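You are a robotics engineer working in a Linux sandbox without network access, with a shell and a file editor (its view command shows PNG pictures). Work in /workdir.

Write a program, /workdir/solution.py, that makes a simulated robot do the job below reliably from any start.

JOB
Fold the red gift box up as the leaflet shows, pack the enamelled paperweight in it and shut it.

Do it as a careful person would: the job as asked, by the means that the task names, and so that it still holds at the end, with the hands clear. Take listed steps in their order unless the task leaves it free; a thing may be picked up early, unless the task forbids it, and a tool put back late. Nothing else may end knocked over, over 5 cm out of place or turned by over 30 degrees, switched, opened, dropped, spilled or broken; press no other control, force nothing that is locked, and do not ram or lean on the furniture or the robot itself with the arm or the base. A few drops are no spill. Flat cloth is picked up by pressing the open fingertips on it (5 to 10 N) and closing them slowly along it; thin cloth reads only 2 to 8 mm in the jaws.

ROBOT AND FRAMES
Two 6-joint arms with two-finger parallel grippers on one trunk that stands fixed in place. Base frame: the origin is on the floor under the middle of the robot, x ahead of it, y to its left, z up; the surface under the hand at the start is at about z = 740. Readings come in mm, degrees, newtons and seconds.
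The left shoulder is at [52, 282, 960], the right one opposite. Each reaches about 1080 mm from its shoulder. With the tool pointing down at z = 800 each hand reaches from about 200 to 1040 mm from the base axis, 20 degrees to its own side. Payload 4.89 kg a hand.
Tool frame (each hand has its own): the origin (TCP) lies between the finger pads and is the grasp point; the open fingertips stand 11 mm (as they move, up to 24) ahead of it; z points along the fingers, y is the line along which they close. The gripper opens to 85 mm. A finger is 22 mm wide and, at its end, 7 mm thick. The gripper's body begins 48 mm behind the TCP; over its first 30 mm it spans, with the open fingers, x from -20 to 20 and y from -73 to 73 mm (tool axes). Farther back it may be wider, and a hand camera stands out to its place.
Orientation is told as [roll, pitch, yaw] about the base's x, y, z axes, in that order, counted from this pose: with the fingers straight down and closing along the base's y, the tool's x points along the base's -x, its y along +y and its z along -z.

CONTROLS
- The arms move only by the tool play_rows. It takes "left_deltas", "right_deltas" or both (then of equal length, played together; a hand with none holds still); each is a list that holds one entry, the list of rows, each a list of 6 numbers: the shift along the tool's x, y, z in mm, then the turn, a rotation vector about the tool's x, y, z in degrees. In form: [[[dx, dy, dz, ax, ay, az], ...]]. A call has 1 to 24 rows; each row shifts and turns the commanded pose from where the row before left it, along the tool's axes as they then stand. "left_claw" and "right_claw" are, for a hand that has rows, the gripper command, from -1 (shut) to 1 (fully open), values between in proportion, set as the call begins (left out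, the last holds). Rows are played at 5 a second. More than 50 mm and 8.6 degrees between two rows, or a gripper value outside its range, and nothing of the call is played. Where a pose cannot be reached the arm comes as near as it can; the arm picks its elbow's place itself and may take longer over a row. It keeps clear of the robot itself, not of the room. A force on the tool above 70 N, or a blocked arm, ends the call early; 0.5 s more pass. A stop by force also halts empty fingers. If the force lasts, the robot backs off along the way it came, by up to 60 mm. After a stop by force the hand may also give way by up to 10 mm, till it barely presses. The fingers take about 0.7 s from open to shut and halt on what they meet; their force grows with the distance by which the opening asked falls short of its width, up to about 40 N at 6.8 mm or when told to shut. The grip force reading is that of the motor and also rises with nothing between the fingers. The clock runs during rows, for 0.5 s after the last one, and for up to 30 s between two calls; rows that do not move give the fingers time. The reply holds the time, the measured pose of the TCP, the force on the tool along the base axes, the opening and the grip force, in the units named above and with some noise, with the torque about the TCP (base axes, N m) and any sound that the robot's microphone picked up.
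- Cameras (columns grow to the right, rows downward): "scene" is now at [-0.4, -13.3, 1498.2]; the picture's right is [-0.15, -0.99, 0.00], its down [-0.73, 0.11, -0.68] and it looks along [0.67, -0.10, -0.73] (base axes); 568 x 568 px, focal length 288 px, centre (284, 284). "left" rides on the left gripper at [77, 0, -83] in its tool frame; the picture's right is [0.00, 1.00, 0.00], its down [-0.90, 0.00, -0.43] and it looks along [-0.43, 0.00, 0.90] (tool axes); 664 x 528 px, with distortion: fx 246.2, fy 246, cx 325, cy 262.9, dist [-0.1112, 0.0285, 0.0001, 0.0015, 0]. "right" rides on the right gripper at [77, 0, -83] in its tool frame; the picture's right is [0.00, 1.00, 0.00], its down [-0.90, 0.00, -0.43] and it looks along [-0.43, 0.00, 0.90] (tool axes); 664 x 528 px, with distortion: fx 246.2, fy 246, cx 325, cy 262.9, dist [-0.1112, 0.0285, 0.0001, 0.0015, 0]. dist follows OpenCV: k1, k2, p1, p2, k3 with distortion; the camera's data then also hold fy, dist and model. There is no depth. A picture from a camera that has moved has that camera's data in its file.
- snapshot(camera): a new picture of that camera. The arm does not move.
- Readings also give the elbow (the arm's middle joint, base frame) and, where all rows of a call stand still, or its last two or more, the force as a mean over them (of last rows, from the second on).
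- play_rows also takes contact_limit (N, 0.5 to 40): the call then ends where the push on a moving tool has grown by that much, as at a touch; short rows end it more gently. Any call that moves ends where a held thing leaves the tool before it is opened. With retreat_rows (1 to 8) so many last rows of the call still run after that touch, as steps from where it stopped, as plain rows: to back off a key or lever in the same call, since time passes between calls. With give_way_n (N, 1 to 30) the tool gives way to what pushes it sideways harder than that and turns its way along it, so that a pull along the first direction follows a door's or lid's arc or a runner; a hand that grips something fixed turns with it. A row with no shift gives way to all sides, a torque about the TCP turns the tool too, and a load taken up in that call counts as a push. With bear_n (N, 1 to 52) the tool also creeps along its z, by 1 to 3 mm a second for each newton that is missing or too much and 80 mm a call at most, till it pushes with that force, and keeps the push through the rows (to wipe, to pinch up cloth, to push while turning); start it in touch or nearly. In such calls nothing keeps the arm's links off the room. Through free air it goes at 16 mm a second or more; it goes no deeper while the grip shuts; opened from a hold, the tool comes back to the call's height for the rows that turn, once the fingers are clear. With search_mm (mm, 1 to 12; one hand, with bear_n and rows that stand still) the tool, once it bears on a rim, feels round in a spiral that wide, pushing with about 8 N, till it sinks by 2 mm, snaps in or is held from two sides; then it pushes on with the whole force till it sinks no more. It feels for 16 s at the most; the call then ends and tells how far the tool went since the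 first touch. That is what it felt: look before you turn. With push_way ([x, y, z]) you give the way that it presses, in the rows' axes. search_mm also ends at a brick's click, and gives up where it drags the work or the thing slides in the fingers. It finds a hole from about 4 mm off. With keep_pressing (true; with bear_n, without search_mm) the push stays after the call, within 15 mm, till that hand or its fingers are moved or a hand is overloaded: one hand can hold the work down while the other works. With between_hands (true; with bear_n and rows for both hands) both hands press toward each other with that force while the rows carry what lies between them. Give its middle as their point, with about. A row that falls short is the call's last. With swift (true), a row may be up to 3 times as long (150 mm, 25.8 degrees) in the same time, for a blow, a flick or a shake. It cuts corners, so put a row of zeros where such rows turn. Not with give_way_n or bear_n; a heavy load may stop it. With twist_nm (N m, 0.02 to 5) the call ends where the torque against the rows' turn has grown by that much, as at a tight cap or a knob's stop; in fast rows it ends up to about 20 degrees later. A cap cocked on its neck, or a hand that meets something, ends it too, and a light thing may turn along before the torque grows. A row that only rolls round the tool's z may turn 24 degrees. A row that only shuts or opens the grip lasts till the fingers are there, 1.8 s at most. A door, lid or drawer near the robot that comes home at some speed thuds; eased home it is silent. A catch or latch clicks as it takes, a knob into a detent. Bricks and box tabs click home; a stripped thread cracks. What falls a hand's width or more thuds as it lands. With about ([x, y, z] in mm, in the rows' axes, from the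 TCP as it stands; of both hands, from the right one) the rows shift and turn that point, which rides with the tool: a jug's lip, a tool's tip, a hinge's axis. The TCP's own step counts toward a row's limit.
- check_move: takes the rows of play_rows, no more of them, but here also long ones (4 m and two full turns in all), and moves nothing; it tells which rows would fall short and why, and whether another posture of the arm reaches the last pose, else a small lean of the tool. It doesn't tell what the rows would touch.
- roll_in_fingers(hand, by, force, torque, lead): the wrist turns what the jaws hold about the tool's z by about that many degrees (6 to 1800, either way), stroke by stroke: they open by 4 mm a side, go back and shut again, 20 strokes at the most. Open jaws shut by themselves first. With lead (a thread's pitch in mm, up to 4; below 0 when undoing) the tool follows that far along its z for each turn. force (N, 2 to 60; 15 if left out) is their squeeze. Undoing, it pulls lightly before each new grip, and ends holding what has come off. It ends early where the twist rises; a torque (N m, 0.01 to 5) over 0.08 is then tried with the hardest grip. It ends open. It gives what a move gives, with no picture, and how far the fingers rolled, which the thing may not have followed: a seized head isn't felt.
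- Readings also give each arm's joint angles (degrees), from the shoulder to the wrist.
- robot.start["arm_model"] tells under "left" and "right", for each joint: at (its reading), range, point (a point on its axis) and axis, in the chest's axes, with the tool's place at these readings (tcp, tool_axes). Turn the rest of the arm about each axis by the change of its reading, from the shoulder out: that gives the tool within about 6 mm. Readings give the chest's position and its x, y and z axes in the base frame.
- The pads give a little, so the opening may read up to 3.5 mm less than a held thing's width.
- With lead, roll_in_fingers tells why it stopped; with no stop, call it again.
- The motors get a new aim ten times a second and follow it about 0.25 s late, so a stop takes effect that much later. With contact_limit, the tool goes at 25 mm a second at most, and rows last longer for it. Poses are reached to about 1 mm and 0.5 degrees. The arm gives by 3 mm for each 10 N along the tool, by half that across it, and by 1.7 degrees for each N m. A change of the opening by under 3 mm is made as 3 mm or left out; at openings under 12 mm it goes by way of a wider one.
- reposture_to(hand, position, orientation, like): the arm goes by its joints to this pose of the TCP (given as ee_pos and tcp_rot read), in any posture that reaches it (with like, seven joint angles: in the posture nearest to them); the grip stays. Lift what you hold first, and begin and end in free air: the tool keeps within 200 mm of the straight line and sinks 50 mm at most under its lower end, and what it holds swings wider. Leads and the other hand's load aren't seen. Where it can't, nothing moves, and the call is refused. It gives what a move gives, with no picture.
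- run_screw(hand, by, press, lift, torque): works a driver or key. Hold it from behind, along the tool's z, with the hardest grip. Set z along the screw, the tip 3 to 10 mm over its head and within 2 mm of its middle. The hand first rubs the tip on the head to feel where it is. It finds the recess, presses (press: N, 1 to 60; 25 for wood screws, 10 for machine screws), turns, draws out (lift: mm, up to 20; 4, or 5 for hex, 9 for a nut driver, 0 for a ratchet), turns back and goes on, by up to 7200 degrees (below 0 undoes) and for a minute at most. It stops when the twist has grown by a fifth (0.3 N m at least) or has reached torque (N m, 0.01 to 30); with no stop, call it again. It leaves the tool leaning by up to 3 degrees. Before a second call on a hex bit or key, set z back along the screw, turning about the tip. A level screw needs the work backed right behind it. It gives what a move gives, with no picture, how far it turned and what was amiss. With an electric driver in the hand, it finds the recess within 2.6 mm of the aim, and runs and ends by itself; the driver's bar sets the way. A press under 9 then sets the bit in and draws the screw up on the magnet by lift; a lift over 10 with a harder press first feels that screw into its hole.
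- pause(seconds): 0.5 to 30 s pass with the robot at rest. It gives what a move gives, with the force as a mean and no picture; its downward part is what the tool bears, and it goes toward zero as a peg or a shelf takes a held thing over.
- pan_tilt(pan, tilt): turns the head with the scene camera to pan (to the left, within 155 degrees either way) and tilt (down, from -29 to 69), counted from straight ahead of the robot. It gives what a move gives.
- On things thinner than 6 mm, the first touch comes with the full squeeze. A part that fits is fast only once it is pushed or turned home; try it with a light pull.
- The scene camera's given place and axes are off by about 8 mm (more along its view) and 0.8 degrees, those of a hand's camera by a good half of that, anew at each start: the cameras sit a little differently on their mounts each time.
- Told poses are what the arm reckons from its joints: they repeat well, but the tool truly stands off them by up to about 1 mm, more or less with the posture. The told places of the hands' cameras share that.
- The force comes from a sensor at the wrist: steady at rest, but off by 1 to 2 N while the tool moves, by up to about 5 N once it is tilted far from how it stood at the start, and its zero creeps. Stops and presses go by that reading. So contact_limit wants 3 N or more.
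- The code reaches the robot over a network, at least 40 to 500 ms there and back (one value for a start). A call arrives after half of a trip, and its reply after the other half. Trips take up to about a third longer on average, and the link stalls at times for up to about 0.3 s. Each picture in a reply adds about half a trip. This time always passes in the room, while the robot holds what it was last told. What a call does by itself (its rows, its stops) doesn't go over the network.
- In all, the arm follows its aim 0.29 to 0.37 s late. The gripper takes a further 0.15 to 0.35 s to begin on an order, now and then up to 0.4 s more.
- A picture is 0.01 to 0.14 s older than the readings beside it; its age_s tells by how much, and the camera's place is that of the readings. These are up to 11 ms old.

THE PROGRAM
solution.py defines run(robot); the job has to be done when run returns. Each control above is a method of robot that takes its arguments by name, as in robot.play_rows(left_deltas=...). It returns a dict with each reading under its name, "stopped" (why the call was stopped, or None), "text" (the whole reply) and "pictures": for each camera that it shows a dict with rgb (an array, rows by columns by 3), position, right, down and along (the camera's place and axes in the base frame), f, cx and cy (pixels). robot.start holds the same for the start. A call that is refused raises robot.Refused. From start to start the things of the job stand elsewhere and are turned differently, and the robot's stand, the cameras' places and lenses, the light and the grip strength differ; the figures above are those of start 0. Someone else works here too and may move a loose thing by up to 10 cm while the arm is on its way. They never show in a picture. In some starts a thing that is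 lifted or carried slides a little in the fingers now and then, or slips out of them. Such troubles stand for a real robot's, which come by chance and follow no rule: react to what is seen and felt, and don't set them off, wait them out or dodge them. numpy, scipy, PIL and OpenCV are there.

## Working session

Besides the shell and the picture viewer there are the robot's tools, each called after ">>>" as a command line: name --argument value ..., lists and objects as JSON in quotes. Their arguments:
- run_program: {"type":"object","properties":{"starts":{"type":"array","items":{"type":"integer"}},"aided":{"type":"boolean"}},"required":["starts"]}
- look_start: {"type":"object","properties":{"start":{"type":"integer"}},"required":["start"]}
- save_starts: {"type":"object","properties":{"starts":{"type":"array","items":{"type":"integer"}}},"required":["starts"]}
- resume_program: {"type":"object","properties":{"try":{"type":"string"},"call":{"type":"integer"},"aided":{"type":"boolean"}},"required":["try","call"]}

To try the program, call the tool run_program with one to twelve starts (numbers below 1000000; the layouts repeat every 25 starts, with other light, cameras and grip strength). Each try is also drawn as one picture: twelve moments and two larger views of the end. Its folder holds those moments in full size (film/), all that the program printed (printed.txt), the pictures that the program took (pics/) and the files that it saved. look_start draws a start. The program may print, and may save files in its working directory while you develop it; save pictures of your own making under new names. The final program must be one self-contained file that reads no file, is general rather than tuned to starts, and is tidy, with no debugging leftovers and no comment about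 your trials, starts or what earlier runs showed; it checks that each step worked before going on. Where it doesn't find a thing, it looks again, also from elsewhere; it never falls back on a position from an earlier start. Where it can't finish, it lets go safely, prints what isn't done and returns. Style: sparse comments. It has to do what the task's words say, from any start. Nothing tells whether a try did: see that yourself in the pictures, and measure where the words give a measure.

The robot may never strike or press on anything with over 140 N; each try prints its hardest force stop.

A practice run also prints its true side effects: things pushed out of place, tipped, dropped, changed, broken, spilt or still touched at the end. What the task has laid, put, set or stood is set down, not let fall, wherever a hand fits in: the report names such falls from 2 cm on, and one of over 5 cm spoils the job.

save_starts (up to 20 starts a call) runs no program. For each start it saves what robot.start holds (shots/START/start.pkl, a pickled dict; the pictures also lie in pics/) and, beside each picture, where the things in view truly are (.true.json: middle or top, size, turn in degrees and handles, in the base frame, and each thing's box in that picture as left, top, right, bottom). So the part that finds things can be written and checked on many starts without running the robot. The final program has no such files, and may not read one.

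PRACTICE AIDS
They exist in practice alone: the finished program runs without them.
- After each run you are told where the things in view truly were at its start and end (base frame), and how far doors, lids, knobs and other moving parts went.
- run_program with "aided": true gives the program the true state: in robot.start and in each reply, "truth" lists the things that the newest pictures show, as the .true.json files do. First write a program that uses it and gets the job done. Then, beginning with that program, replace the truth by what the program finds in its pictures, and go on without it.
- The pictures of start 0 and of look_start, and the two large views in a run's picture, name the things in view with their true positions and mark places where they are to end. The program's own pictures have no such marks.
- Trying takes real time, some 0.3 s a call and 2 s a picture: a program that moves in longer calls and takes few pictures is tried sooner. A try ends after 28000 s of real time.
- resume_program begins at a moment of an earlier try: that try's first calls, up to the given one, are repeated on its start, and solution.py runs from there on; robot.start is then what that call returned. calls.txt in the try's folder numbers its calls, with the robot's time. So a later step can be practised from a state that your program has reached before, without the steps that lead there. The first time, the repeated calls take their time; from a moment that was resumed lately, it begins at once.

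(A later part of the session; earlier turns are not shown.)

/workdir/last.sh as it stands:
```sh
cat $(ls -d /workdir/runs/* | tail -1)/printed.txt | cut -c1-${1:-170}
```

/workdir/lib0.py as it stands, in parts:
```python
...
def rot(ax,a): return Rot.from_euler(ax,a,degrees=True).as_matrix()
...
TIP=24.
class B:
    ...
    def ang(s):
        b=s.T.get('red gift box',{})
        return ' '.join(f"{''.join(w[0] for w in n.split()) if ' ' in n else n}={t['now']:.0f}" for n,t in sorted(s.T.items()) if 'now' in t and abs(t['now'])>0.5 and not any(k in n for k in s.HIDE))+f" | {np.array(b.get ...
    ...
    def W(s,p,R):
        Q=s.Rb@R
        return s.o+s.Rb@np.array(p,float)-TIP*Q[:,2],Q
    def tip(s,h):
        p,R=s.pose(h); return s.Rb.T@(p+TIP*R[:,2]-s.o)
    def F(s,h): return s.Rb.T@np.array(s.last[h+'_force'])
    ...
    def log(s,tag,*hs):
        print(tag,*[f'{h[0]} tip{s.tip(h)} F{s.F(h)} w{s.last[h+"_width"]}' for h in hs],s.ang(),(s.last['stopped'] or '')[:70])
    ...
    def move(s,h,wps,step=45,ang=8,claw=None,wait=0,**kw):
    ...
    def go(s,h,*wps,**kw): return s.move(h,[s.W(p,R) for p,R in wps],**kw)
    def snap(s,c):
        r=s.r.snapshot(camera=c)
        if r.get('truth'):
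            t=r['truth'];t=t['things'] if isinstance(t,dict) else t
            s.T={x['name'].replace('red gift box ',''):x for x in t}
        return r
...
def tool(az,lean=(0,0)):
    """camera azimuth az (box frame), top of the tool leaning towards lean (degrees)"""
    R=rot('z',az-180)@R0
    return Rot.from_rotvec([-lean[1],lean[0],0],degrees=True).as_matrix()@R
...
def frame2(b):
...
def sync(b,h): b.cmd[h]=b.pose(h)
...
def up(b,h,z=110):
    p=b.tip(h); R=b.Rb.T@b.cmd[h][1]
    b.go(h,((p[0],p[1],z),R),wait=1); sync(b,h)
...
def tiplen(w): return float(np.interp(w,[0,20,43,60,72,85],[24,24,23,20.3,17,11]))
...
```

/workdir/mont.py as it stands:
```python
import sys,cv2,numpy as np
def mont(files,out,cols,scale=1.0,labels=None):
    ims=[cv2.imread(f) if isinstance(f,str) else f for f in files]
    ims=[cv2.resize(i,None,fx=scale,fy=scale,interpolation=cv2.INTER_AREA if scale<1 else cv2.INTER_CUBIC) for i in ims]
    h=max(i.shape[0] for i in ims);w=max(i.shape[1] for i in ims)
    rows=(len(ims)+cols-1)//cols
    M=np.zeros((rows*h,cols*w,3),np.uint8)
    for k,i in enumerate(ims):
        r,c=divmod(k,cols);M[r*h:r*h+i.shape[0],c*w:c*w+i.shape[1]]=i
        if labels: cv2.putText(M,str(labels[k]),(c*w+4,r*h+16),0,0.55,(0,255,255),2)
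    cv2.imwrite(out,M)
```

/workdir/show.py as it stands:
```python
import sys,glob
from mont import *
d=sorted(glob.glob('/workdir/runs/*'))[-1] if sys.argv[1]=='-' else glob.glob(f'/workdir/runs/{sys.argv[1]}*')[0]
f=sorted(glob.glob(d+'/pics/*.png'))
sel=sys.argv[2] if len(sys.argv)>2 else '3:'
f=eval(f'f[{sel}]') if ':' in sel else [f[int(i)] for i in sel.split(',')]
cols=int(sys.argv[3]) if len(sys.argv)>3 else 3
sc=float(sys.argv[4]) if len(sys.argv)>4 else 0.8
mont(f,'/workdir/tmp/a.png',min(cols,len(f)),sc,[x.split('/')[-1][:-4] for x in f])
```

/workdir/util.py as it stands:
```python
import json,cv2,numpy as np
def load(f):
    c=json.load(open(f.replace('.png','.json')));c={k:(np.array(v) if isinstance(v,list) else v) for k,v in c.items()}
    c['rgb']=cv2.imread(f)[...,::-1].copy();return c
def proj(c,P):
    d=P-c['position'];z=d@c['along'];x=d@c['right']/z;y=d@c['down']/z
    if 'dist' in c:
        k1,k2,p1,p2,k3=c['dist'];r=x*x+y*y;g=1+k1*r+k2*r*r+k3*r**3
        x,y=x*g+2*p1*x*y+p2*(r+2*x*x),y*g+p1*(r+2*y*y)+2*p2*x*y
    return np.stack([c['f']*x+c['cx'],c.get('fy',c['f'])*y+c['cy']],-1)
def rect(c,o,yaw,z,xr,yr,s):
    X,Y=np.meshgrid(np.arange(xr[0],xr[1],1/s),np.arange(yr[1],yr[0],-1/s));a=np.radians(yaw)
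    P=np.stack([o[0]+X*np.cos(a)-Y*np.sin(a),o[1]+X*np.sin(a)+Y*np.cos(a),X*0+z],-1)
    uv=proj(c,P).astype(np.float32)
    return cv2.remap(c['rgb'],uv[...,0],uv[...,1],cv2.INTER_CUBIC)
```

>>> resume_program --try "033_start11" --call 227 --aided true

```text
start 11: the program ran to its end; ended at 615 s after 45 calls; force stops 0; side effects: none; picture: runs/034_start11/film.png
truly, at the start (base frame, mm): red gift box middle [495.0, 101.0, 741.0], turned -11.0 degrees; enamelled paperweight middle [499.0, -238.0, 751.0], turned 11.0 degrees; red gift box inside top [496.0, 102.0, 743.0], turned -11.0 degrees; red gift box right back ear middle [621.0, 156.0, 741.0], turned to 0.0 degrees (shut 90.0, open 0.0); red gift box back wall middle [510.0, 178.0, 741.0], turned to -0.0 degrees (shut 90.0, open 0.0); red gift box right lid wing middle [625.0, 233.0, 741.0], turned to 0.0 degrees (shut 90.0, open 0.0); red gift box right side middle [607.0, 80.0, 741.0], turned to 0.0 degrees (shut 90.0, open 0.0); red gift box lid middle [523.0, 249.0, 741.0], turned to -0.0 degrees (shut 90.0, open 0.0); red gift box lid flap middle [536.0, 317.0, 741.0], turned to 0.0 degrees (shut 90.0, open 0.0); red gift box right front ear middle [592.0, 1.0, 741.0], turned to -0.0 degrees (shut 90.0, open 0.0); red gift box front wall middle [481.0, 24.0, 741.0], turned to -0.0 degrees (shut 90.0, open 0.0); red gift box left back ear middle [399.0, 198.0, 741.0], turned to 0.0 degrees (shut 90.0, open 0.0); red gift box left lid wing middle [423.0, 271.0, 741.0], turned to 0.0 degrees (shut 90.0, open 0.0); red gift box wall top middle [476.0, -1.0, 741.0], turned to -0.0 degrees (shut 90.0, open 0.0); red gift box left side middle [384.0, 122.0, 741.0], turned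 to 0.0 degrees (shut 90.0, open 0.0); red gift box inner wall middle [472.0, -25.0, 741.0], turned to -0.0 degrees (shut 90.0, open 0.0)
truly, at the end (base frame, mm): red gift box middle [501.0, 99.0, 741.0], turned -11.0 degrees; enamelled paperweight middle [501.0, 99.0, 754.0], turned -11.0 degrees; red gift box inside top [501.0, 101.0, 743.0], turned -11.0 degrees; red gift box wall top middle [491.0, 47.0, 785.0], turned to 85.9 degrees (shut 90.0, open 0.0); red gift box back wall middle [512.0, 156.0, 763.0], turned to 87.3 degrees (shut 90.0, open 0.0); red gift box lid middle [502.0, 106.0, 782.0], turned to 95.3 degrees (shut 90.0, open 0.0); red gift box inner wall middle [491.0, 50.0, 764.0], turned to 93.2 degrees (shut 90.0, open 0.0); red gift box front wall middle [490.0, 43.0, 763.0], turned to 89.3 degrees (shut 90.0, open 0.0); red gift box lid flap middle [492.0, 55.0, 762.0], turned to 84.2 degrees (shut 90.0, open 0.0); red gift box left back ear middle [445.0, 164.0, 762.0], turned to 89.4 degrees (shut 90.0, open 0.0); red gift box right back ear middle [577.0, 139.0, 763.0], turned to 89.6 degrees (shut 90.0, open 0.0); red gift box left lid wing middle [416.0, 121.0, 766.0], turned to 90.3 degrees (shut 90.0, open 0.0); red gift box right lid wing middle [587.0, 88.0, 766.0], turned to 90.3 degrees (shut 90.0, open 0.0); red gift box left side middle [411.0, 116.0, 763.0], turned to 91.5 degrees (shut 90.0, open 0.0); red gift box right side middle [591.0, 82.0, 763.0], turned to 89.6 degrees (shut 90.0, open 0.0); box leaflet middle [872.0, 4.0, 873.0], turned -91.0 degrees
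truly, parts that move: red gift box right back ear turns from 90 (shut) to 0 (open) degrees: 0 at the start, 0 to 93.8 on the way, 89.6 at the end; red gift box back wall turns from 90 (shut) to 0 (open) degrees: -0 at the start, -0.2 to 90.8 on the way, 87.3 at the end; red gift box right lid wing turns from 90 (shut) to 0 (open) degrees: 0 at the start, 0 to 91.7 on the way, 90.3 at the end; red gift box right side turns from 90 (shut) to 0 (open) degrees: 0 at the start, 0 to 89.6 on the way, 89.6 at the end; red gift box lid turns from 90 (shut) to 0 (open) degrees: -0 at the start, -0 to 95.3 on the way, 95.3 at the end; red gift box lid flap turns from 90 (shut) to 0 (open) degrees: 0 at the start, 0 to 103.9 on the way, 84.2 at the end; red gift box right front ear turns from 90 (shut) to 0 (open) degrees: -0 at the start, -0 to -0 on the way, -0 at the end; red gift box front wall turns from 90 (shut) to 0 (open) degrees: -0 at the start, -0 to 90.1 on the way, 89.3 at the end
-0.4] w0.0 bw=91 lid=58 lf=57 | [501  99 741] -11 t0 
(-62, 58) l tip[ 0.7 31.5 51.1] F[-0.4 -0.4  2.5] w60.8 r tip[  0.  -72.9  56. ] F[-0.6  0.3 -0.2] w0.0 bw=91 lid=58 lf=57 | [501  99 741] -11 t0 
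(-56, 54) l tip[ 0.6 32.4 51.8] F[-1.6  2.2  4.7] w60.8 r tip[  0.1 -67.2  52. ] F[-0.4 -2.9  0. ] w0.0 bw=90 lid=57 lf=70 | [501  99 741] -11 t0 
(-50, 52) l tip[ 0.7 32.5 52.8] F[-1.9  3.1  6.9] w61.3 r tip[ -0.  -62.   49.3] F[-0.5 -4.3 -0.3] w0.0 bw=89 lid=57 lf=80 | [501  99 741] -11 t0 
(-44, 51) l tip[ 0.7 33.2 53.3] F[-0.5  3.7  9.6] w61.6 r tip[  0.  -56.3  47.7] F[ 0.9 -5.1  0.2] w0.0 bw=88 lid=57 lf=89 | [501  99 741] -11 t0 
22 l tip[ 0.7 32.5 46.9] F[-1.4  2.8  7.1] w61.3 r tip[ -0.3 -55.6  48. ] F[-0.2 -3.7 -0.2] w0.0 bw=91 lid=61 lf=102 | [501  99 741] -11 t0 
18 l tip[ 0.7 32.3 43.3] F[0.1 0.8 7.1] w61.3 r tip[ -0.2 -55.5  48.2] F[ 0.2 -2.9 -0.2] w0.0 bw=89 lid=67 lf=104 | [501  99 741] -11 t0 
14 l tip[ 0.8 32.2 39.4] F[-1.7  0.7  5. ] w60.8 r tip[ -0.1 -55.2  48.7] F[ 0.1 -2.8 -0.3] w0.0 bw=87 lid=74 lf=102 | [501  99 741] -11 t0 
R off l tip[ 0.8 32.5 38.9] F[-1.2  1.   4.5] w60.8 r tip[  0.3 -73.1  88.4] F[ 0.3  0.5 -1.1] w0.0 bw=87 lid=75 lf=94 | [501  99 741] -11 t0 
10 l tip[ 0.8 32.  35. ] F[-0.9  0.4  3.6] w60.8 r tip[  0.3 -73.1  88.4] F[ 0.   0.5 -1.1] w0.0 bw=86 lid=81 lf=92 | [501  99 741] -11 t0 
6 l tip[ 0.6 31.9 32.4] F[-0.7 -2.2  4.8] w61.3 r tip[  0.3 -73.1  88.4] F[ 0.1  0.5 -1.3] w0.0 bw=86 lid=83 lf=92 | [501  99 741] -11 t0 
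55 l tip[-0.2 31.6 30.5] F[-0.  -0.5  0.6] w60.5 r tip[  0.1 -33.6  54.8] F[ 0.1 -0.5  1.6] w0.0 bw=87 lid=89 lf=89 | [501  99 741] -11 t0 
50 l tip[-0.2 31.6 30.5] F[ 0.1 -0.3  0.7] w60.5 r tip[  0.  -34.3  50.2] F[-0.5 -0.4  1.5] w0.0 bw=87 lid=92 lf=88 | [501  99 741] -11 t0 
47 l tip[-0.2 31.6 30.5] F[-0.1 -0.1  0.6] w60.5 r tip[  0.1 -33.9  47.6] F[-0.8 -0.2  2. ] w0.0 bw=87 lid=93 lf=86 | [501  99 741] -11 t0 
45 l tip[-0.2 31.6 30.5] F[ 0.2 -0.3  0.9] w60.5 r tip[  0.1 -34.1  45. ] F[-1.2 -0.3  1.3] w0.0 bw=87 lid=94 lf=85 | [501  99 741] -11 t0 
43 l tip[-0.2 31.6 30.5] F[-0.  -0.3  0.6] w60.5 r tip[ -0.1 -33.2  43. ] F[-1.1  1.1  1. ] w0.0 bw=87 lid=95 lf=84 | [501  99 741] -11 t0 
R off l tip[-0.1 31.5 30.5] F[ 0.  -0.1  0.8] w60.5 bw=87 lid=95 lf=84 | [501  99 741] -11 t0 
L off l tip[ 0.1 39.6 38.6] F[-0.8 -0.9  0.1] w60.5 bw=87 lid=95 lf=84 | [501  99 741] -11 t0 
bw=87 lid=95 lf=84 | [501  99 741] -11 t0
bw=87 lid=95 lf=84 | [501  99 741] -11 t0
bw=87 lid=95 lf=84 | [501  99 741] -11 t0
```

```bash
cd /workdir && sh last.sh 130 | head -16; grep -c click runs/034_start11/printed.txt; python3 show.py - -2: 2 1.0
```

```text
[-4.6 -0.8 23.4]
[-1.7 -1.3 23.4]
hold r tip[ -0.4 -57.5  44.5] F[-3.5 -1.5 23.4] w0.0 bw=45 lid=8 lf=57 | [501 100 741] -11 t0 
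(45, 8, 88) l tip[ -0.9 169.1  76.8] F[-0.3 -0.4  0.4] w60.5 bw=48 lid=8 lf=57 | [501 100 741] -11 t0 
(60, 13, 88) l tip[ -0.6 133.4  99.4] F[-0.4  0.1  0.4] w60.5 bw=64 lid=9 lf=57 | [501 100 741] -11 t0 
(75, 15, 88) l tip[ -0.1  97.  109.4] F[-0.7 -0.  -0.1] w60.5 bw=78 lid=11 lf=57 | [501 100 742] -11 t0 
(88, 17, 88) l tip[ -0.4  63.9 108.8] F[-0.4  0.2 -0.1] w60.5 bw=90 lid=13 lf=57 | [501 100 742] -11 t0 
(90, 30, 80) l tip[ 0.1 44.5 94. ] F[-0.4  0.7  2.8] w60.5 bw=91 lid=27 lf=57 | [501 100 741] -11 t0 
(90, 43, 62) l tip[-0.7 41.1 70.4] F[-0.8  0.1  3. ] w60.8 bw=91 lid=39 lf=57 | [501 100 741] -11 t0 
38 l tip[ 0.1 32.3 64.1] F[-1.   1.3  1.2] w60.5 bw=91 lid=48 lf=57 | [501 100 742] -11 t0 
R off l tip[ 0.4 32.3 64. ] F[-0.1 -0.1  1.9] w60.5 bw=91 lid=48 lf=57 | [501  99 741] -11 t0 
27 l tip[ 0.8 31.4 51.3] F[-0.8 -0.2  3.9] w60.8 bw=91 lid=58 lf=57 | [501  99 741] -11 t0 
(-70, 66) l tip[ 0.7 31.4 51.1] F[-0.5 -0.4  3.1] w60.8 r tip[ -0.  -80.1  64.6] F[-0.3 -0.5 -1. ] w0.0 bw=91 lid=58 lf=57 | [501 
(-66, 63) l tip[ 0.7 31.5 51.1] F[-0.6 -0.3  2.9] w60.8 r tip[  0.2 -76.4  61.5] F[-0.3  0.4 -0.4] w0.0 bw=91 lid=58 lf=57 | [501 
(-62, 58) l tip[ 0.7 31.5 51.1] F[-0.4 -0.4  2.5] w60.8 r tip[  0.  -72.9  56. ] F[-0.6  0.3 -0.2] w0.0 bw=91 lid=58 lf=57 | [501 
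(-56, 54) l tip[ 0.6 32.4 51.8] F[-1.6  2.2  4.7] w60.8 r tip[  0.1 -67.2  52. ] F[-0.4 -2.9  0. ] w0.0 bw=90 lid=57 lf=70 | [501 
0
```

View /workdir/tmp/a.png

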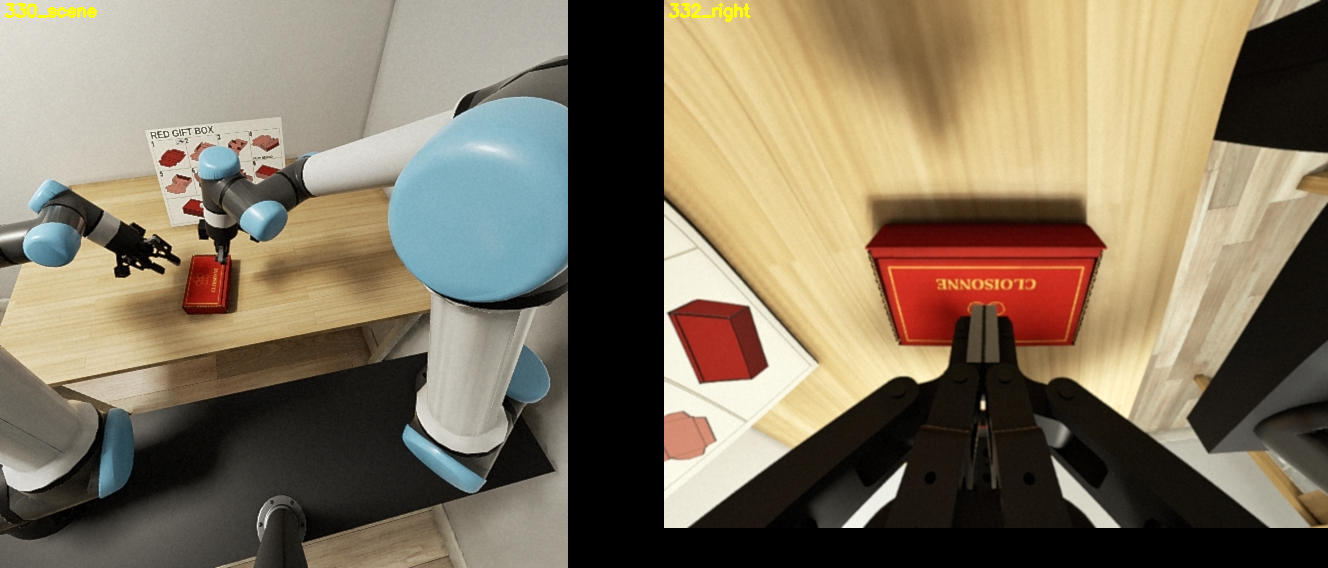

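```bash
cd /workdir && cp exp.py exp_close.py && cat tmp/top.py && python3 - <<'E'
import json,glob
for s in range(25):
    T={}
    for f in glob.glob(f'shots/{s}/pics/*.true.json'):
        for t in json.load(open(f))['things']: T[t['name']]=t
    b=T['red gift box'];p=T.get('enamelled paperweight',{});l=T.get('box leaflet',{})
    print(s,b['centre'][:2],b['yaw'],'pw',p.get('centre',[0,0])[:2],p.get('yaw'),'leaf',l.get('centre'),l.get('yaw'),l.get('size'),[n for n in T if 'gift box' not in n and n not in('enamelled paperweight','box leaflet')])
E
```

```text
import sys; sys.path.insert(0,'/workdir')
from util import *
ims=[]
for n in range(25):
    c=load(f'shots/{n}/pics/000_scene.png')
    s=.28
    im=rect(c,(0,0),-90,740,(-650,650),(150,1350),s)[...,::-1].copy()
    P=lambda x,y:(int((-y+650)*s),int((1350-x)*s))
    for x in range(200,1300,200): cv2.line(im,P(x,650),P(x,-650),(255,200,0),1); cv2.putText(im,str(x),P(x,650),0,.35,(255,0,0))
    cv2.line(im,P(150,0),P(1350,0),(255,200,0),1)
    cv2.putText(im,str(n),(300,20),0,.7,(0,0,255),2)
    ims.append(im)
M=np.vstack([np.hstack(ims[i:i+5]) for i in range(0,25,5)]); cv2.imwrite('tmp/m.png',M); print(M.shape)
0 [761.0, 145.0] -38.0 pw [756.0, -298.0] 126.0 leaf None None None []
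1 [696.0, 65.0] 149.0 pw [751.0, -250.0] -161.0 leaf None None None []
2 [793.0, 82.0] -27.0 pw [833.0, -206.0] 18.0 leaf None None None []
3 [755.0, -94.0] 10.0 pw [799.0, -370.0] -147.0 leaf None None None []
4 [720.0, 64.0] -113.0 pw [793.0, -244.0] -22.0 leaf None None None []
5 [743.0, 23.0] -176.0 pw [786.0, -325.0] 62.0 leaf None None None []
6 [777.0, 45.0] 8.0 pw [778.0, -185.0] 49.0 leaf None None None []
7 [831.0, 141.0] 7.0 pw [805.0, -236.0] 108.0 leaf None None None []
8 [830.0, 138.0] -15.0 pw [792.0, -258.0] 105.0 leaf None None None []
9 [791.0, 108.0] 44.0 pw [971.0, -43.0] -44.0 leaf None None None []
10 [796.0, 24.0] -21.0 pw [780.0, -273.0] 131.0 leaf None None None []
11 [495.0, 101.0] -11.0 pw [499.0, -238.0] 11.0 leaf None None None []
12 [392.0, 5.0] 17.0 pw [424.0, -205.0] -6.0 leaf [702.0, 27.0, 873.0] -109.0 [420.0, 193.0, 265.0] []
13 [820.0, 10.0] -164.0 pw [863.0, -276.0] -15.0 leaf None None None []
14 [763.0, 113.0] 28.0 pw [794.0, -257.0] -36.0 leaf None None None []
15 [694.0, 14.0] -112.0 pw [743.0, -236.0] -82.0 leaf None None None []
16 [815.0, 126.0] 56.0 pw [882.0, -200.0] 125.0 leaf None None None []
17 [361.0, 124.0] -38.0 pw [399.0, -149.0] 18.0 leaf [703.0, 72.0, 873.0] -75.0 [420.0, 193.0, 265.0] []
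18 [446.0, 128.0] -37.0 pw [544.0, -141.0] -38.0 leaf None None None []
19 [794.0, -18.0] -52.0 pw [849.0, -283.0] -122.0 leaf None None None []
20 [745.0, 104.0] -21.0 pw [791.0, -202.0] 82.0 leaf None None None []
21 [860.0, 49.0] 129.0 pw [837.0, -332.0] 128.0 leaf None None None []
22 [743.0, -82.0] -174.0 pw [684.0, -392.0] 135.0 leaf None None None []
23 [753.0, 86.0] 33.0 pw [682.0, -225.0] -107.0 leaf None None None []
24 [767.0, 109.0] -118.0 pw [823.0, -263.0] 164.0 leaf None None None []
```

View /workdir/tmp/m.png

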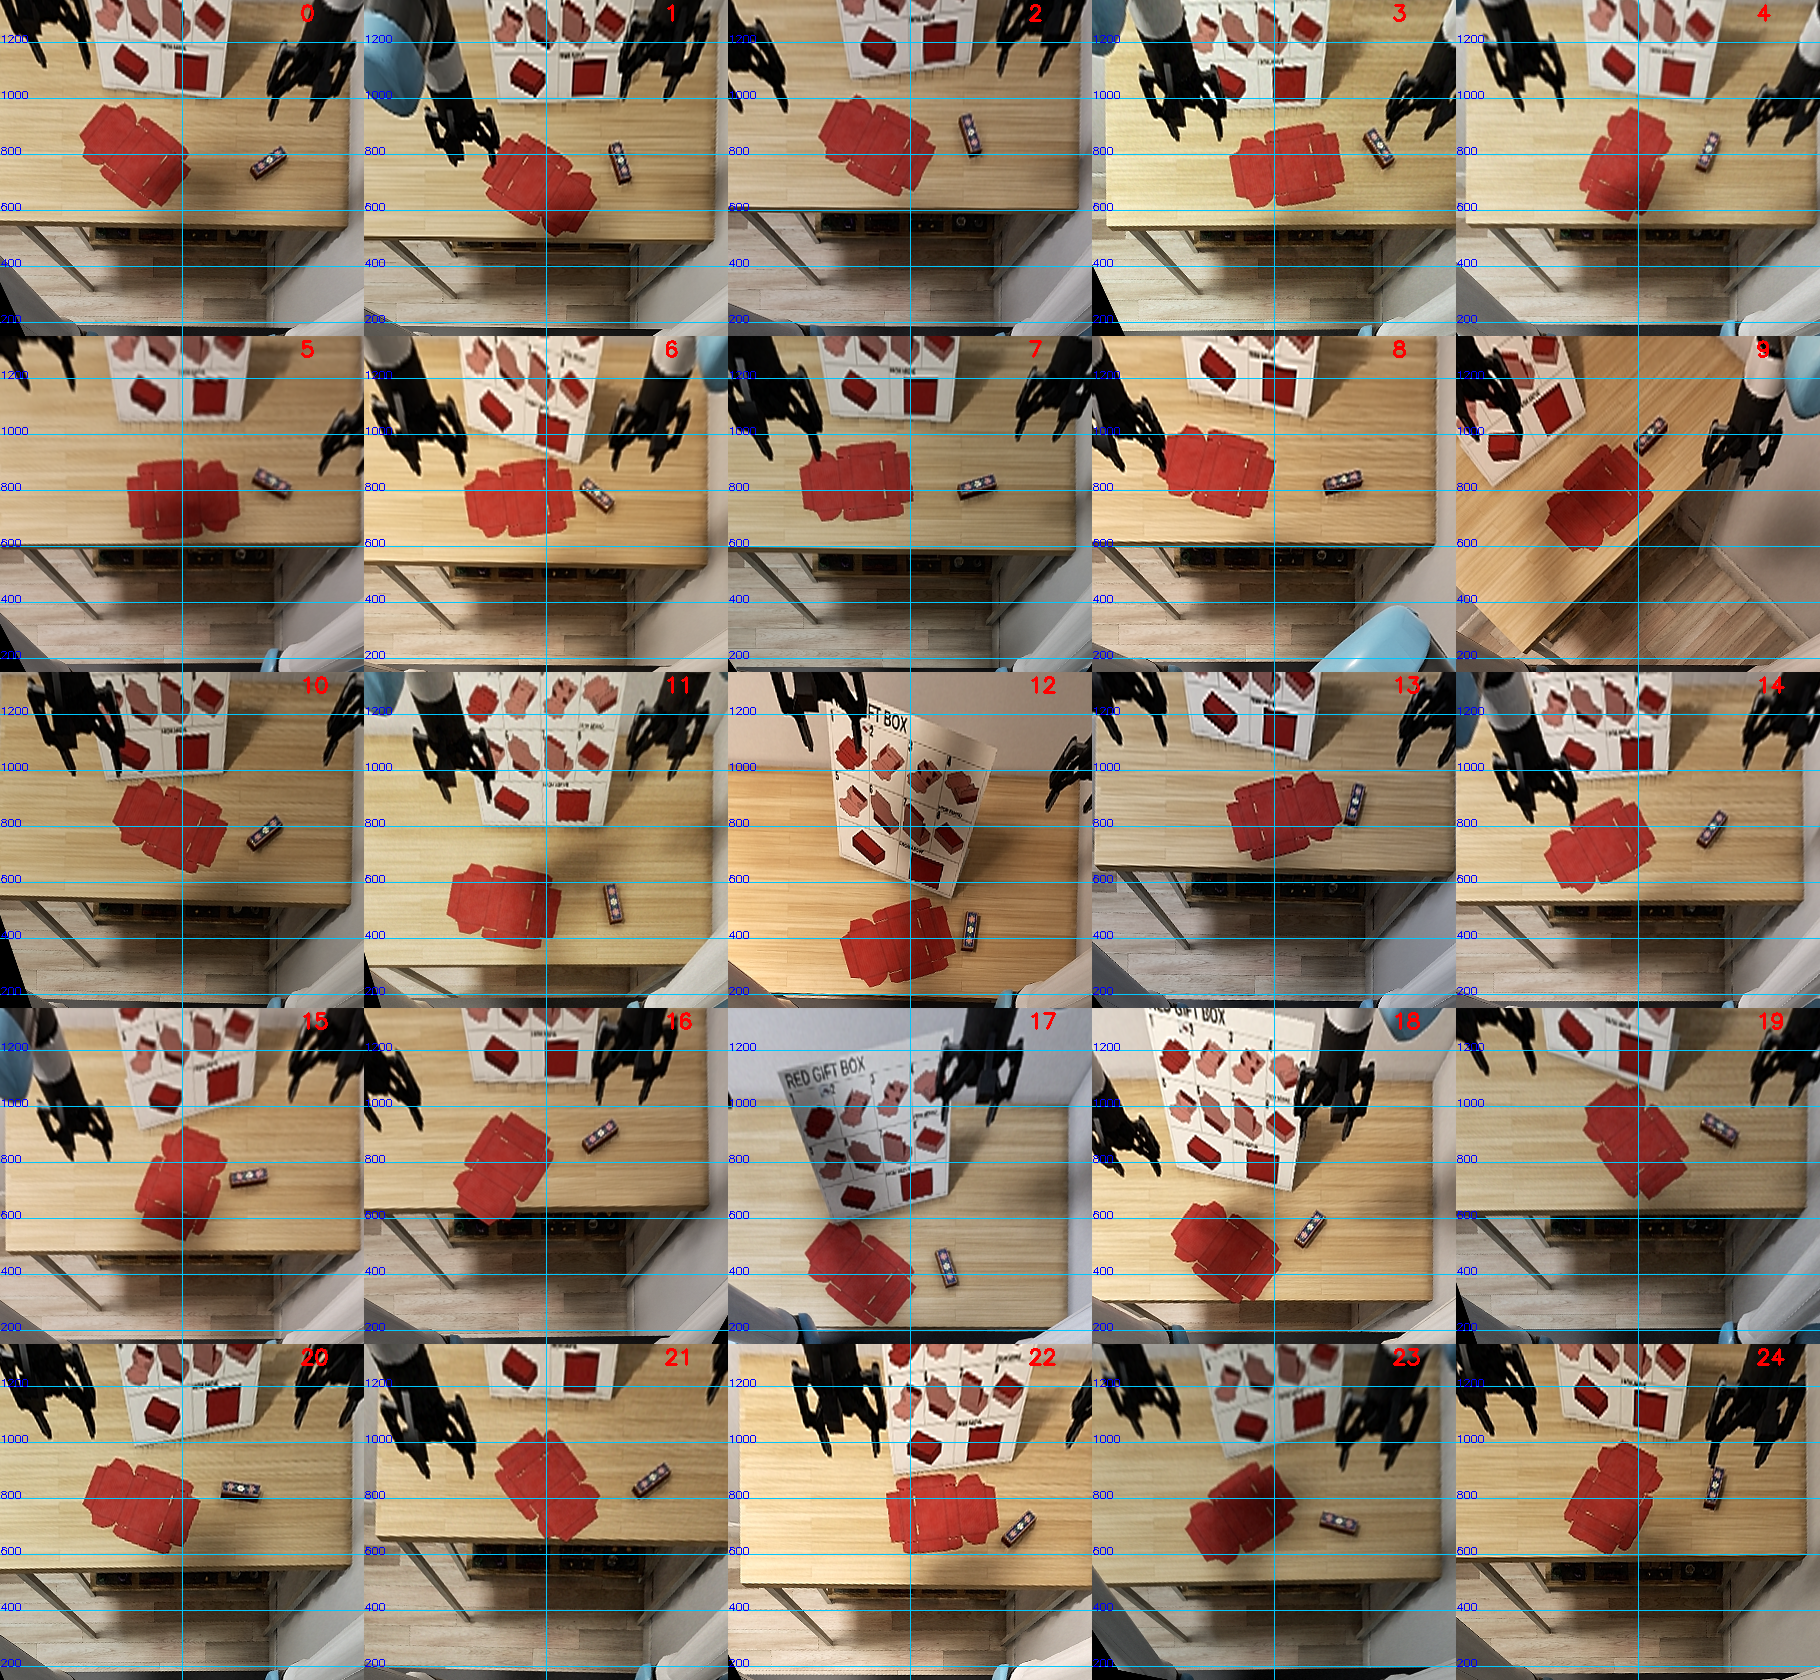

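```bash
cd /workdir && ls runs/020_start11 && cat > exp.py <<'E'
def drag2(b,h,at,az,goals,force=25):
    frame2(b); R=tool(az); z=2.7-13
    b.go(h,((*at,150),R),claw=1); b.go(h,((*at,z+12),R),wait=1); sync(b,h); b.go(h,((*at,z+3),R),step=4)
    b.move(h,[],wait=3,bear_n=force); b.log('press',h); p=b.tip(h); p[:2]=at
    for o,yaw in goals:
        o0,y0=b.o.copy(),b.yaw; wps=[]; turn=yaw-y0; p[2]=b.tip(h)[2]
        for t in np.linspace(0,1,int(max(abs(turn)/6,np.linalg.norm(np.array(o)-o0[:2])/15))+2)[1:]:
            b.o[:2]=o0[:2]+t*(np.array(o)-o0[:2]); b.Rb=rot('z',y0+t*turn); wps.append(b.W(p,R))
        b.yaw=yaw
        b.move(h,wps,wait=1,bear_n=force); b.snap('scene'); b.log(f'dragged {o} {yaw}',h); print(b.last[h+'_ft_torque'])
    up(b,h,150); b.snap('scene'); print(b.ang())
def run(robot):
    b=B(robot); b.snap('scene'); frame2(b)
    drag2(b,'left',(109,119),290,[((700,90),-113),((700,90),-143),((700,90),-113),((720,100),-83),((720,100),-53)])
    print(b.T['red gift box'])
E
cat lib0.py exp.py > solution.py; python3 -c "
import numpy as np
for yaw in (-113,):
    c,s=np.cos(np.radians(yaw)),np.sin(np.radians(yaw))
    for p in [(109,119),(-109,119)]: print(720+c*p[0]-s*p[1],64+s*p[0]+c*p[1])
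"
```

```text
calls.txt
film
film.png
pics
printed.txt
solution.py
786.9503845555095 -82.83203331653957
872.1297705661713 117.83802473609242
```

```bash
cd /workdir && sed -i "s/drag2(b,'left',(109,119),290,.*/drag2(b,'right',(109,119),360,[((690,80),-113),((690,80),-133),((680,70),-103),((640,60),-53)])/" exp.py && cat lib0.py exp.py > solution.py; for r in 016 018 019 020 021; do echo == $r; sed -n '/^def run/,$p' runs/${r}_start11/solution.py; done
```

```text
== 016
def run(robot):
    b=B(robot); frame2(b)
    b.go('right',((160,-60,150),tool(-90)),claw=-1)
    hold(b,'left',(-25,0),tool(120,(-18,18)))
    R=tool(0)
    lift_edge(b,'right',(91.5,0),(1,0),43.3,R)
    push_over(b,'right',(91.5,0),(1,0),43.3,R,20,137,dwell=20); b.log('h','left')
    up(b,'right',70); frame2(b)
    ear2(b,'right',1,-1,R); ear2(b,'right',1,1,R)
    up(b,'left',130); b.go('left',((-170,60,150),tool(180)))
    up(b,'right',110)
    hold(b,'right',(25,0),tool(-60,(14,-20)))
    R=tool(180)
    lift_edge(b,'left',(-91.5,0),(-1,0),43.3,R)
    push_over(b,'left',(-91.5,0),(-1,0),43.3,R,20,140,dwell=20)
    up(b,'left',70); frame2(b)
    ear2(b,'left',-1,-1,R); ear2(b,'left',-1,1,R)
    up(b,'right',130); b.go('right',((0,-170,150),tool(-90)))
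    b.snap('scene'); b.log('end')
== 018
def run(robot):
    b=B(robot); b.snap('scene'); frame2(b)
    b.log('start','left','right'); print(robot.start['text'][-600:])
    R=tool(180)
    push_over(b,'left',(-91.5,0),(-1,0),43.3,R,20,160,dwell=10); b.log('h','right')
    up(b,'left',70); b.log('h','right'); print(b.last['text'][-300:])
    b.pause(10); b.log('h','right'); b.pause(10); b.log('h','right')
== 019
def run(robot):
    b=B(robot); b.snap('scene'); frame2(b)
    R=tool(180)
    ear2(b,'left',-1,-1,R); ear2(b,'left',-1,1,R); nudge(b,'left',-1,R); b.log('h','right')
    up(b,'right',130); b.go('right',((0,-170,150),tool(0)))
    up(b,'left',110)
    hold(b,'left',(0,28),tool(90,(0,28))); b.snap('scene'); frame2(b)
    R=tool(0)
    lift_edge(b,'right',(0,-92.5),(0,-1),55,R,top=35,off=7,N=13); b.snap('right'); b.snap('scene')
== 020
def run(robot):
    b=B(robot); b.snap('scene'); frame2(b); h='right'
    hold(b,'left',(0,28),tool(90,(0,28))); b.snap('scene'); frame2(b)
    R=tool(-90)
    lift_edge(b,h,(0,-92.5),(0,-1),55,R,top=35,N=13,back=False)
    for y,z in [(-130,38),(-115,50),(-95,65),(-70,76),(-45,76),(-30,68)]:
        b.go(h,((0,y-11,z),R),step=8); b.log('push',h)
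    b.go(h,((0,-70,80),R),((0,-120,80),R)); b.log('rel',h)
    w=42
    b.go(h,f1at(-125,66,w,20),claw=w/42.5-1); b.snap('scene')
    for y,z in [(-95,66),(-75,72),(-52,74),(-36,66),(-22,51),(-17,40),(-17,28)]:
        b.go(h,f1at(y,z,w,20),step=8); b.log(f'roll{y},{z}',h)
    b.snap('right')
== 021
def run(robot):
    b=B(robot); b.snap('scene'); frame2(b); h='right'
    R=tool(-90)
    lift_edge(b,h,(0,-92.5),(0,-1),55,R,top=35,N=13,back=False)
    for y,z in [(-128,29),(-115,29),(-104,31),(-90,33),(-80,27),(-73,17),(-73,12)]:
        b.go(h,((0,y-11,z),R),step=8); b.log('push',h)
    b.go(h,((0,-90,35),R),((0,-125,50),R)); b.log('rel',h)
    w=72
    b.go(h,f2at(-120,60,w,30),claw=w/42.5-1); b.go(h,f2at(-115,12,w,30),wait=1); sync(b,h); b.snap('right')
    b.go(h,f2at(-112,5.5,w,30),step=4); b.log('down',h)
    for y in (-107,-105,-103,-101): b.go(h,f2at(y,5.5,w,30),step=4); b.log('hook',h)
    for a,r in [(15,44.5),(30,43),(45,40),(60,38),(75,36),(90,35)]:
        c,s=cs(a); b.go(h,f2at(-56.5-r*c-1.35*s,1.35+r*s-1.35*c+max(0,4-a/6),w,30),step=4); b.log(f'raise{a}',h)
    b.snap('right')
```

>>> run_program --starts '[4]' --aided true

```text
start 4: the program ran to its end; ended at 24 s after 15 calls; force stops 0; side effects: none; picture: runs/035_start4/film.png
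truly, at the start (base frame, mm): red gift box middle [720.0, 64.0, 741.0], turned -113.0 degrees; enamelled paperweight middle [793.0, -244.0, 751.0], turned -22.0 degrees; red gift box inside top [722.0, 63.0, 743.0], turned -113.0 degrees; red gift box left front ear middle [690.0, 199.0, 741.0], turned to -0.0 degrees (shut 90.0, open 0.0); red gift box inner wall middle [602.0, 113.0, 741.0], turned to 0.0 degrees (shut 90.0, open 0.0); red gift box wall top middle [625.0, 104.0, 741.0], turned to -0.0 degrees (shut 90.0, open 0.0); red gift box front wall middle [648.0, 94.0, 741.0], turned to -0.0 degrees (shut 90.0, open 0.0); red gift box left side middle [764.0, 168.0, 741.0], turned to 0.0 degrees (shut 90.0, open 0.0); red gift box left back ear middle [835.0, 138.0, 741.0], turned to 0.0 degrees (shut 90.0, open 0.0); red gift box right front ear middle [602.0, -9.0, 741.0], turned to -0.0 degrees (shut 90.0, open 0.0); red gift box back wall middle [792.0, 33.0, 741.0], turned to -0.0 degrees (shut 90.0, open 0.0); red gift box right side middle [676.0, -41.0, 741.0], turned to 0.0 degrees (shut 90.0, open 0.0); red gift box right back ear middle [748.0, -70.0, 741.0], turned to 0.0 degrees (shut 90.0, open 0.0); red gift box right lid wing middle [822.0, -90.0, 741.0], turned to 0.0 degrees (shut 90.0, open 0.0); red gift box left lid wing middle [902.0, 99.0, 741.0], turned to 0.0 degrees (shut 90.0, open 0.0); red gift box lid middle [860.0, 5.0, 741.0], turned to -0.0 degrees (shut 90.0, open 0.0)
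truly, at the end (base frame, mm): red gift box middle [655.0, 85.0, 742.0], turned -70.0 degrees; enamelled paperweight middle [793.0, -244.0, 751.0], turned -22.0 degrees; red gift box inside top [657.0, 86.0, 743.0], turned -70.0 degrees; red gift box right lid wing middle [835.0, 43.0, 742.0], turned to 0.3 degrees (shut 90.0, open 0.0); red gift box right back ear middle [768.0, 7.0, 742.0], turned to -0.0 degrees (shut 90.0, open 0.0); red gift box lid middle [797.0, 138.0, 741.0], turned to 0.0 degrees (shut 90.0, open 0.0); red gift box back wall middle [729.0, 113.0, 742.0], turned to -0.0 degrees (shut 90.0, open 0.0); red gift box right side middle [695.0, -21.0, 742.0], turned to 0.0 degrees (shut 90.0, open 0.0); red gift box lid flap middle [861.0, 162.0, 742.0], turned to 0.2 degrees (shut 90.0, open 0.0); red gift box left lid wing middle [763.0, 235.0, 742.0], turned to 0.1 degrees (shut 90.0, open 0.0); red gift box right front ear middle [620.0, -49.0, 742.0], turned to 0.1 degrees (shut 90.0, open 0.0); red gift box left back ear middle [688.0, 218.0, 742.0], turned to 0.3 degrees (shut 90.0, open 0.0); red gift box front wall middle [582.0, 58.0, 742.0], turned to 0.0 degrees (shut 90.0, open 0.0); red gift box left side middle [616.0, 191.0, 742.0], turned to 0.1 degrees (shut 90.0, open 0.0); red gift box wall top middle [559.0, 49.0, 742.0], turned to 0.0 degrees (shut 90.0, open 0.0); red gift box inner wall middle [536.0, 41.0, 742.0], turned to -0.0 degrees (shut 90.0, open 0.0)
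truly, parts that move: red gift box left front ear turns from 90 (shut) to 0 (open) degrees: -0 at the start, -0 to -0 on the way, -0 at the end; red gift box inner wall turns from 90 (shut) to 0 (open) degrees: 0 at the start, 0 to 0 on the way, -0 at the end; red gift box wall top turns from 90 (shut) to 0 (open) degrees: -0 at the start, -0 to -0 on the way, 0 at the end; red gift box front wall turns from 90 (shut) to 0 (open) degrees: -0 at the start, -0 to -0 on the way, 0 at the end; red gift box left side turns from 90 (shut) to 0 (open) degrees: 0 at the start, 0 to 0.1 on the way, 0.1 at the end; red gift box left back ear turns from 90 (shut) to 0 (open) degrees: 0 at the start, 0 to 0.3 on the way, 0.3 at the end; red gift box right front ear turns from 90 (shut) to 0 (open) degrees: -0 at the start, -0 to 0.1 on the way, 0.1 at the end; red gift box back wall turns from 90 (shut) to 0 (open) degrees: -0 at the start, -0 to -0 on the way, -0 at the end
press r tip[109.4 119.1 -11.2] F[ 5.7 -5.4 22.8] w85.5  | [720  64 742] -113 t0 
dragged (690, 80) -113 r tip[107.9 126.4 -12.2] F[ 2.4 10.9 24.7] w86.6  | [707  76 742] -114 t0 
[-0.16, -0.41, 0.0]
dragged (690, 80) -133 r tip[107.3 117.  -12.9] F[-8.4  6.4 23.6] w87.8  | [700  74 742] -132 t0 
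[-0.2, -0.32, 0.18]
dragged (680, 70) -103 r tip[112.8 111.9 -12.4] F[ 6.3 -7.8 23.8] w86.3  | [683  73 742] -107 t0 
[0.07, 0.24, -0.09]
dragged (640, 60) -53 r tip[112.8 120.3 -12.6] F[ 8.7 -5.3 22.3] w87.8  | [655  85 741] -70 t0 
[-0.17, 0.3, 0.13]
STOP stopped in row 3 (right hand): the held thing left the tool; the commanded pose is now the measured one
 | [655  85 742] -70 t0
{'name': 'red gift box', 'centre': [655.0, 85.0, 742.0], 'size': [183.0, 113.0, 3.0], 'yaw': -70.0, 'tilt': 0, 'foot_top_z': [740.0, 743.0]}
```

```bash
cd /workdir && cat > exp.py <<'E'
def trial(b,h,at,az,w,force,moves,step=15,bear=False,lean=(0,0)):
    b.snap('scene'); frame2(b); R=tool(az,lean); z=2.7-(TIP-tiplen(w))
    b.go(h,((*at,z+40),R),claw=w/42.5-1); b.go(h,((*at,z+8),R),wait=2); sync(b,h); b.go(h,((*at,z-force*.3),R),step=3,wait=2)
    p=np.array([*at,z-force*.3]); out=f'at{at} w{w} N{force} step{step} F{b.F(h)}:'
    for d,turn in moves:
        q0=b.tip(h); o0,y0=b.o.copy(),b.yaw; g0=o0+b.Rb@[*at,0]; wps=[]
        for t in np.linspace(0,1,int(max(abs(turn)/step*2.5,np.linalg.norm(d)/step))+2)[1:]:
            b.Rb=rot('z',y0+t*turn); b.o=g0+t*np.r_[d,0]-b.Rb@[*at,0]; wps.append(b.W(p,R))
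        b.move(h,wps,wait=1); keep=(b.o.copy(),y0+turn,b.Rb); F=b.F(h)
        b.snap('scene'); frame2(b); e=(b.yaw-keep[1])
        out+=f'\n   {d},{turn}: tip{b.tip(h)[:2]-at} dyaw{e:.1f} F{F} T{b.last[h+"_ft_torque"][2]}'
        b.o,b.yaw,b.Rb=keep
    print(out); b.go(h,((*at,z+40),R),wait=1); sync(b,h); b.go(h,((*at,z+40),R),wait=1)
def run(robot):
    b=B(robot); h='left'
    M=[((0,50),0),((50,0),0),((-50,-50),0)]
    trial(b,h,(0,0),180,0,10,M)
    trial(b,h,(0,0),180,0,25,M)
    M=[((0,50),0),((0,-50),0),((0,0),25),((0,0),-25)]
    trial(b,h,(-109,119),180,85,10,M)
    trial(b,h,(-109,119),180,85,10,M,step=5)
    trial(b,h,(-109,119),180,75,10,M)
E
cat lib0.py exp.py > solution.py
```

```text
(no output)
```

>>> run_program --starts '[11]' --aided true

```text
start 11: the program ran to its end; ended at 91 s after 66 calls; force stops 0; side effects: none; picture: runs/036_start11/film.png
truly, at the start (base frame, mm): red gift box middle [495.0, 101.0, 741.0], turned -11.0 degrees; enamelled paperweight middle [499.0, -238.0, 751.0], turned 11.0 degrees; red gift box inside top [496.0, 102.0, 743.0], turned -11.0 degrees; red gift box right back ear middle [621.0, 156.0, 741.0], turned to 0.0 degrees (shut 90.0, open 0.0); red gift box back wall middle [510.0, 178.0, 741.0], turned to -0.0 degrees (shut 90.0, open 0.0); red gift box right lid wing middle [625.0, 233.0, 741.0], turned to 0.0 degrees (shut 90.0, open 0.0); red gift box right side middle [607.0, 80.0, 741.0], turned to 0.0 degrees (shut 90.0, open 0.0); red gift box lid middle [523.0, 249.0, 741.0], turned to -0.0 degrees (shut 90.0, open 0.0); red gift box lid flap middle [536.0, 317.0, 741.0], turned to 0.0 degrees (shut 90.0, open 0.0); red gift box right front ear middle [592.0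, 1.0, 741.0], turned to -0.0 degrees (shut 90.0, open 0.0); red gift box front wall middle [481.0, 24.0, 741.0], turned to -0.0 degrees (shut 90.0, open 0.0); red gift box left back ear middle [399.0, 198.0, 741.0], turned to 0.0 degrees (shut 90.0, open 0.0); red gift box left lid wing middle [423.0, 271.0, 741.0], turned to 0.0 degrees (shut 90.0, open 0.0); red gift box wall top middle [476.0, -1.0, 741.0], turned to -0.0 degrees (shut 90.0, open 0.0); red gift box left side middle [384.0, 122.0, 741.0], turned to 0.0 degrees (shut 90.0, open 0.0); red gift box inner wall middle [472.0, -25.0, 741.0], turned to -0.0 degrees (shut 90.0, open 0.0)
truly, at the end (base frame, mm): red gift box middle [510.0, 96.0, 742.0], turned -11.0 degrees; enamelled paperweight middle [499.0, -238.0, 751.0], turned 11.0 degrees; red gift box inside top [510.0, 98.0, 743.0], turned -11.0 degrees; red gift box left lid wing middle [437.0, 266.0, 742.0], turned to -0.0 degrees (shut 90.0, open 0.0); red gift box left back ear middle [413.0, 193.0, 742.0], turned to -0.0 degrees (shut 90.0, open 0.0); red gift box lid middle [538.0, 245.0, 742.0], turned to -0.0 degrees (shut 90.0, open 0.0); red gift box left side middle [399.0, 117.0, 742.0], turned to -0.0 degrees (shut 90.0, open 0.0); red gift box back wall middle [524.0, 173.0, 742.0], turned to 0.0 degrees (shut 90.0, open 0.0); red gift box lid flap middle [550.0, 312.0, 742.0], turned to 0.1 degrees (shut 90.0, open 0.0); red gift box left front ear middle [384.0, 38.0, 742.0], turned to 0.1 degrees (shut 90.0, open 0.0); red gift box right lid wing middle [639.0, 228.0, 742.0], turned to 0.1 degrees (shut 90.0, open 0.0); red gift box front wall middle [495.0, 19.0, 742.0], turned to 0.0 degrees (shut 90.0, open 0.0); red gift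 box right back ear middle [635.0, 152.0, 742.0], turned to 0.6 degrees (shut 90.0, open 0.0); red gift box wall top middle [491.0, -5.0, 742.0], turned to -0.0 degrees (shut 90.0, open 0.0); red gift box right side middle [621.0, 75.0, 742.0], turned to 0.5 degrees (shut 90.0, open 0.0); red gift box inner wall middle [486.0, -29.0, 742.0], turned to -0.0 degrees (shut 90.0, open 0.0)
truly, parts that move: red gift box right back ear turns from 90 (shut) to 0 (open) degrees: 0 at the start, 0 to 0.6 on the way, 0.6 at the end; red gift box back wall turns from 90 (shut) to 0 (open) degrees: -0 at the start, -0 to 0.2 on the way, 0 at the end; red gift box right lid wing turns from 90 (shut) to 0 (open) degrees: 0 at the start, 0 to 0.1 on the way, 0.1 at the end; red gift box right side turns from 90 (shut) to 0 (open) degrees: 0 at the start, 0 to 0.5 on the way, 0.5 at the end; red gift box lid turns from 90 (shut) to 0 (open) degrees: -0 at the start, -0.1 to -0 on the way, -0 at the end; red gift box lid flap turns from 90 (shut) to 0 (open) degrees: 0 at the start, 0 to 0.1 on the way, 0.1 at the end; red gift box right front ear turns from 90 (shut) to 0 (open) degrees: -0 at the start, -0 to -0 on the way, 0 at the end; red gift box front wall turns from 90 (shut) to 0 (open) degrees: -0 at the start, -0 to 0.2 on the way, 0 at the end
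at(0, 0) w0 N10 step15 F[-2.2  0.6  7.6]:
   (0, 50),0: tip[-4.9 18.8] dyaw-0.3 F[ 0.1 -4.9  8.9] T0.02
   (50, 0),0: tip[20.2 25.6] dyaw-0.1 F[-4.9 -0.3 10. ] T-0.03
   (-50, -50),0: tip[6.2 6. ] dyaw-1.2 F[1.2 4.  8.7] T-0.03
at(0, 0) w0 N25 step15 F[-5.1  1.3 21.2]:
   (0, 50),0: tip[-3.6 16.1] dyaw-0.8 F[ 0.3 -7.6 18.8] T0.02
   (50, 0),0: tip[ 7.9 20.3] dyaw0.2 F[-9.2 -2.2 20.7] T-0.02
   (-50, -50),0: tip[-4.5  0.4] dyaw-0.6 F[ 4.3  7.6 18.9] T-0.05
at(-109, 119) w85 N10 step15 F[-2.8  0.4  9.3]:
   (0, 50),0: tip[-4.8 19.3] dyaw-2.1 F[ 0.3 -3.7  8.7] T0.01
   (0, -50),0: tip[-3.6  0.3] dyaw-0.4 F[-0.7  4.4  8.6] T0.0
   (0, 0),25: tip[-1.1  1.4] dyaw-12.2 F[-0.1  0.3  9.3] T-0.22
   (0, 0),-25: tip[-1.5  0.7] dyaw1.1 F[0.9 0.2 6.2] T0.17
at(-109, 119) w85 N10 step5 F[-2.7  0.7  9.4]:
   (0, 50),0: tip[-4.  14.1] dyaw-2.0 F[ 0.6 -3.3  6.2] T-0.01
   (0, -50),0: tip[-3.6  1.9] dyaw0.0 F[-1.9  4.1  8.9] T0.02
   (0, 0),25: tip[-2.   2.1] dyaw-12.2 F[1.6 0.  6.3] T-0.09
   (0, 0),-25: tip[-1.9  2.5] dyaw0.7 F[-0.8 -0.4  8.7] T0.2
STOP stopped in row 3 (left hand): the held thing left the tool; the commanded pose is now the measured one
at(-109, 119) w75 N10 step15 F[-1.5  0.5  5.5]:
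   (0, 50),0: tip[-6.4 21.3] dyaw-2.7 F[-0.3 -1.7  6.5] T-0.01
   (0, -50),0: tip[-4.1  0.7] dyaw-0.9 F[-0.6  3.5  6.9] T0.01
   (0, 0),25: tip[-3.  -0.1] dyaw-21.8 F[0.7 0.7 1.9] T-0.01
   (0, 0),-25: tip[-3.5 -0.8] dyaw0.3 F[0.2 0.  5.8] T0.12
```

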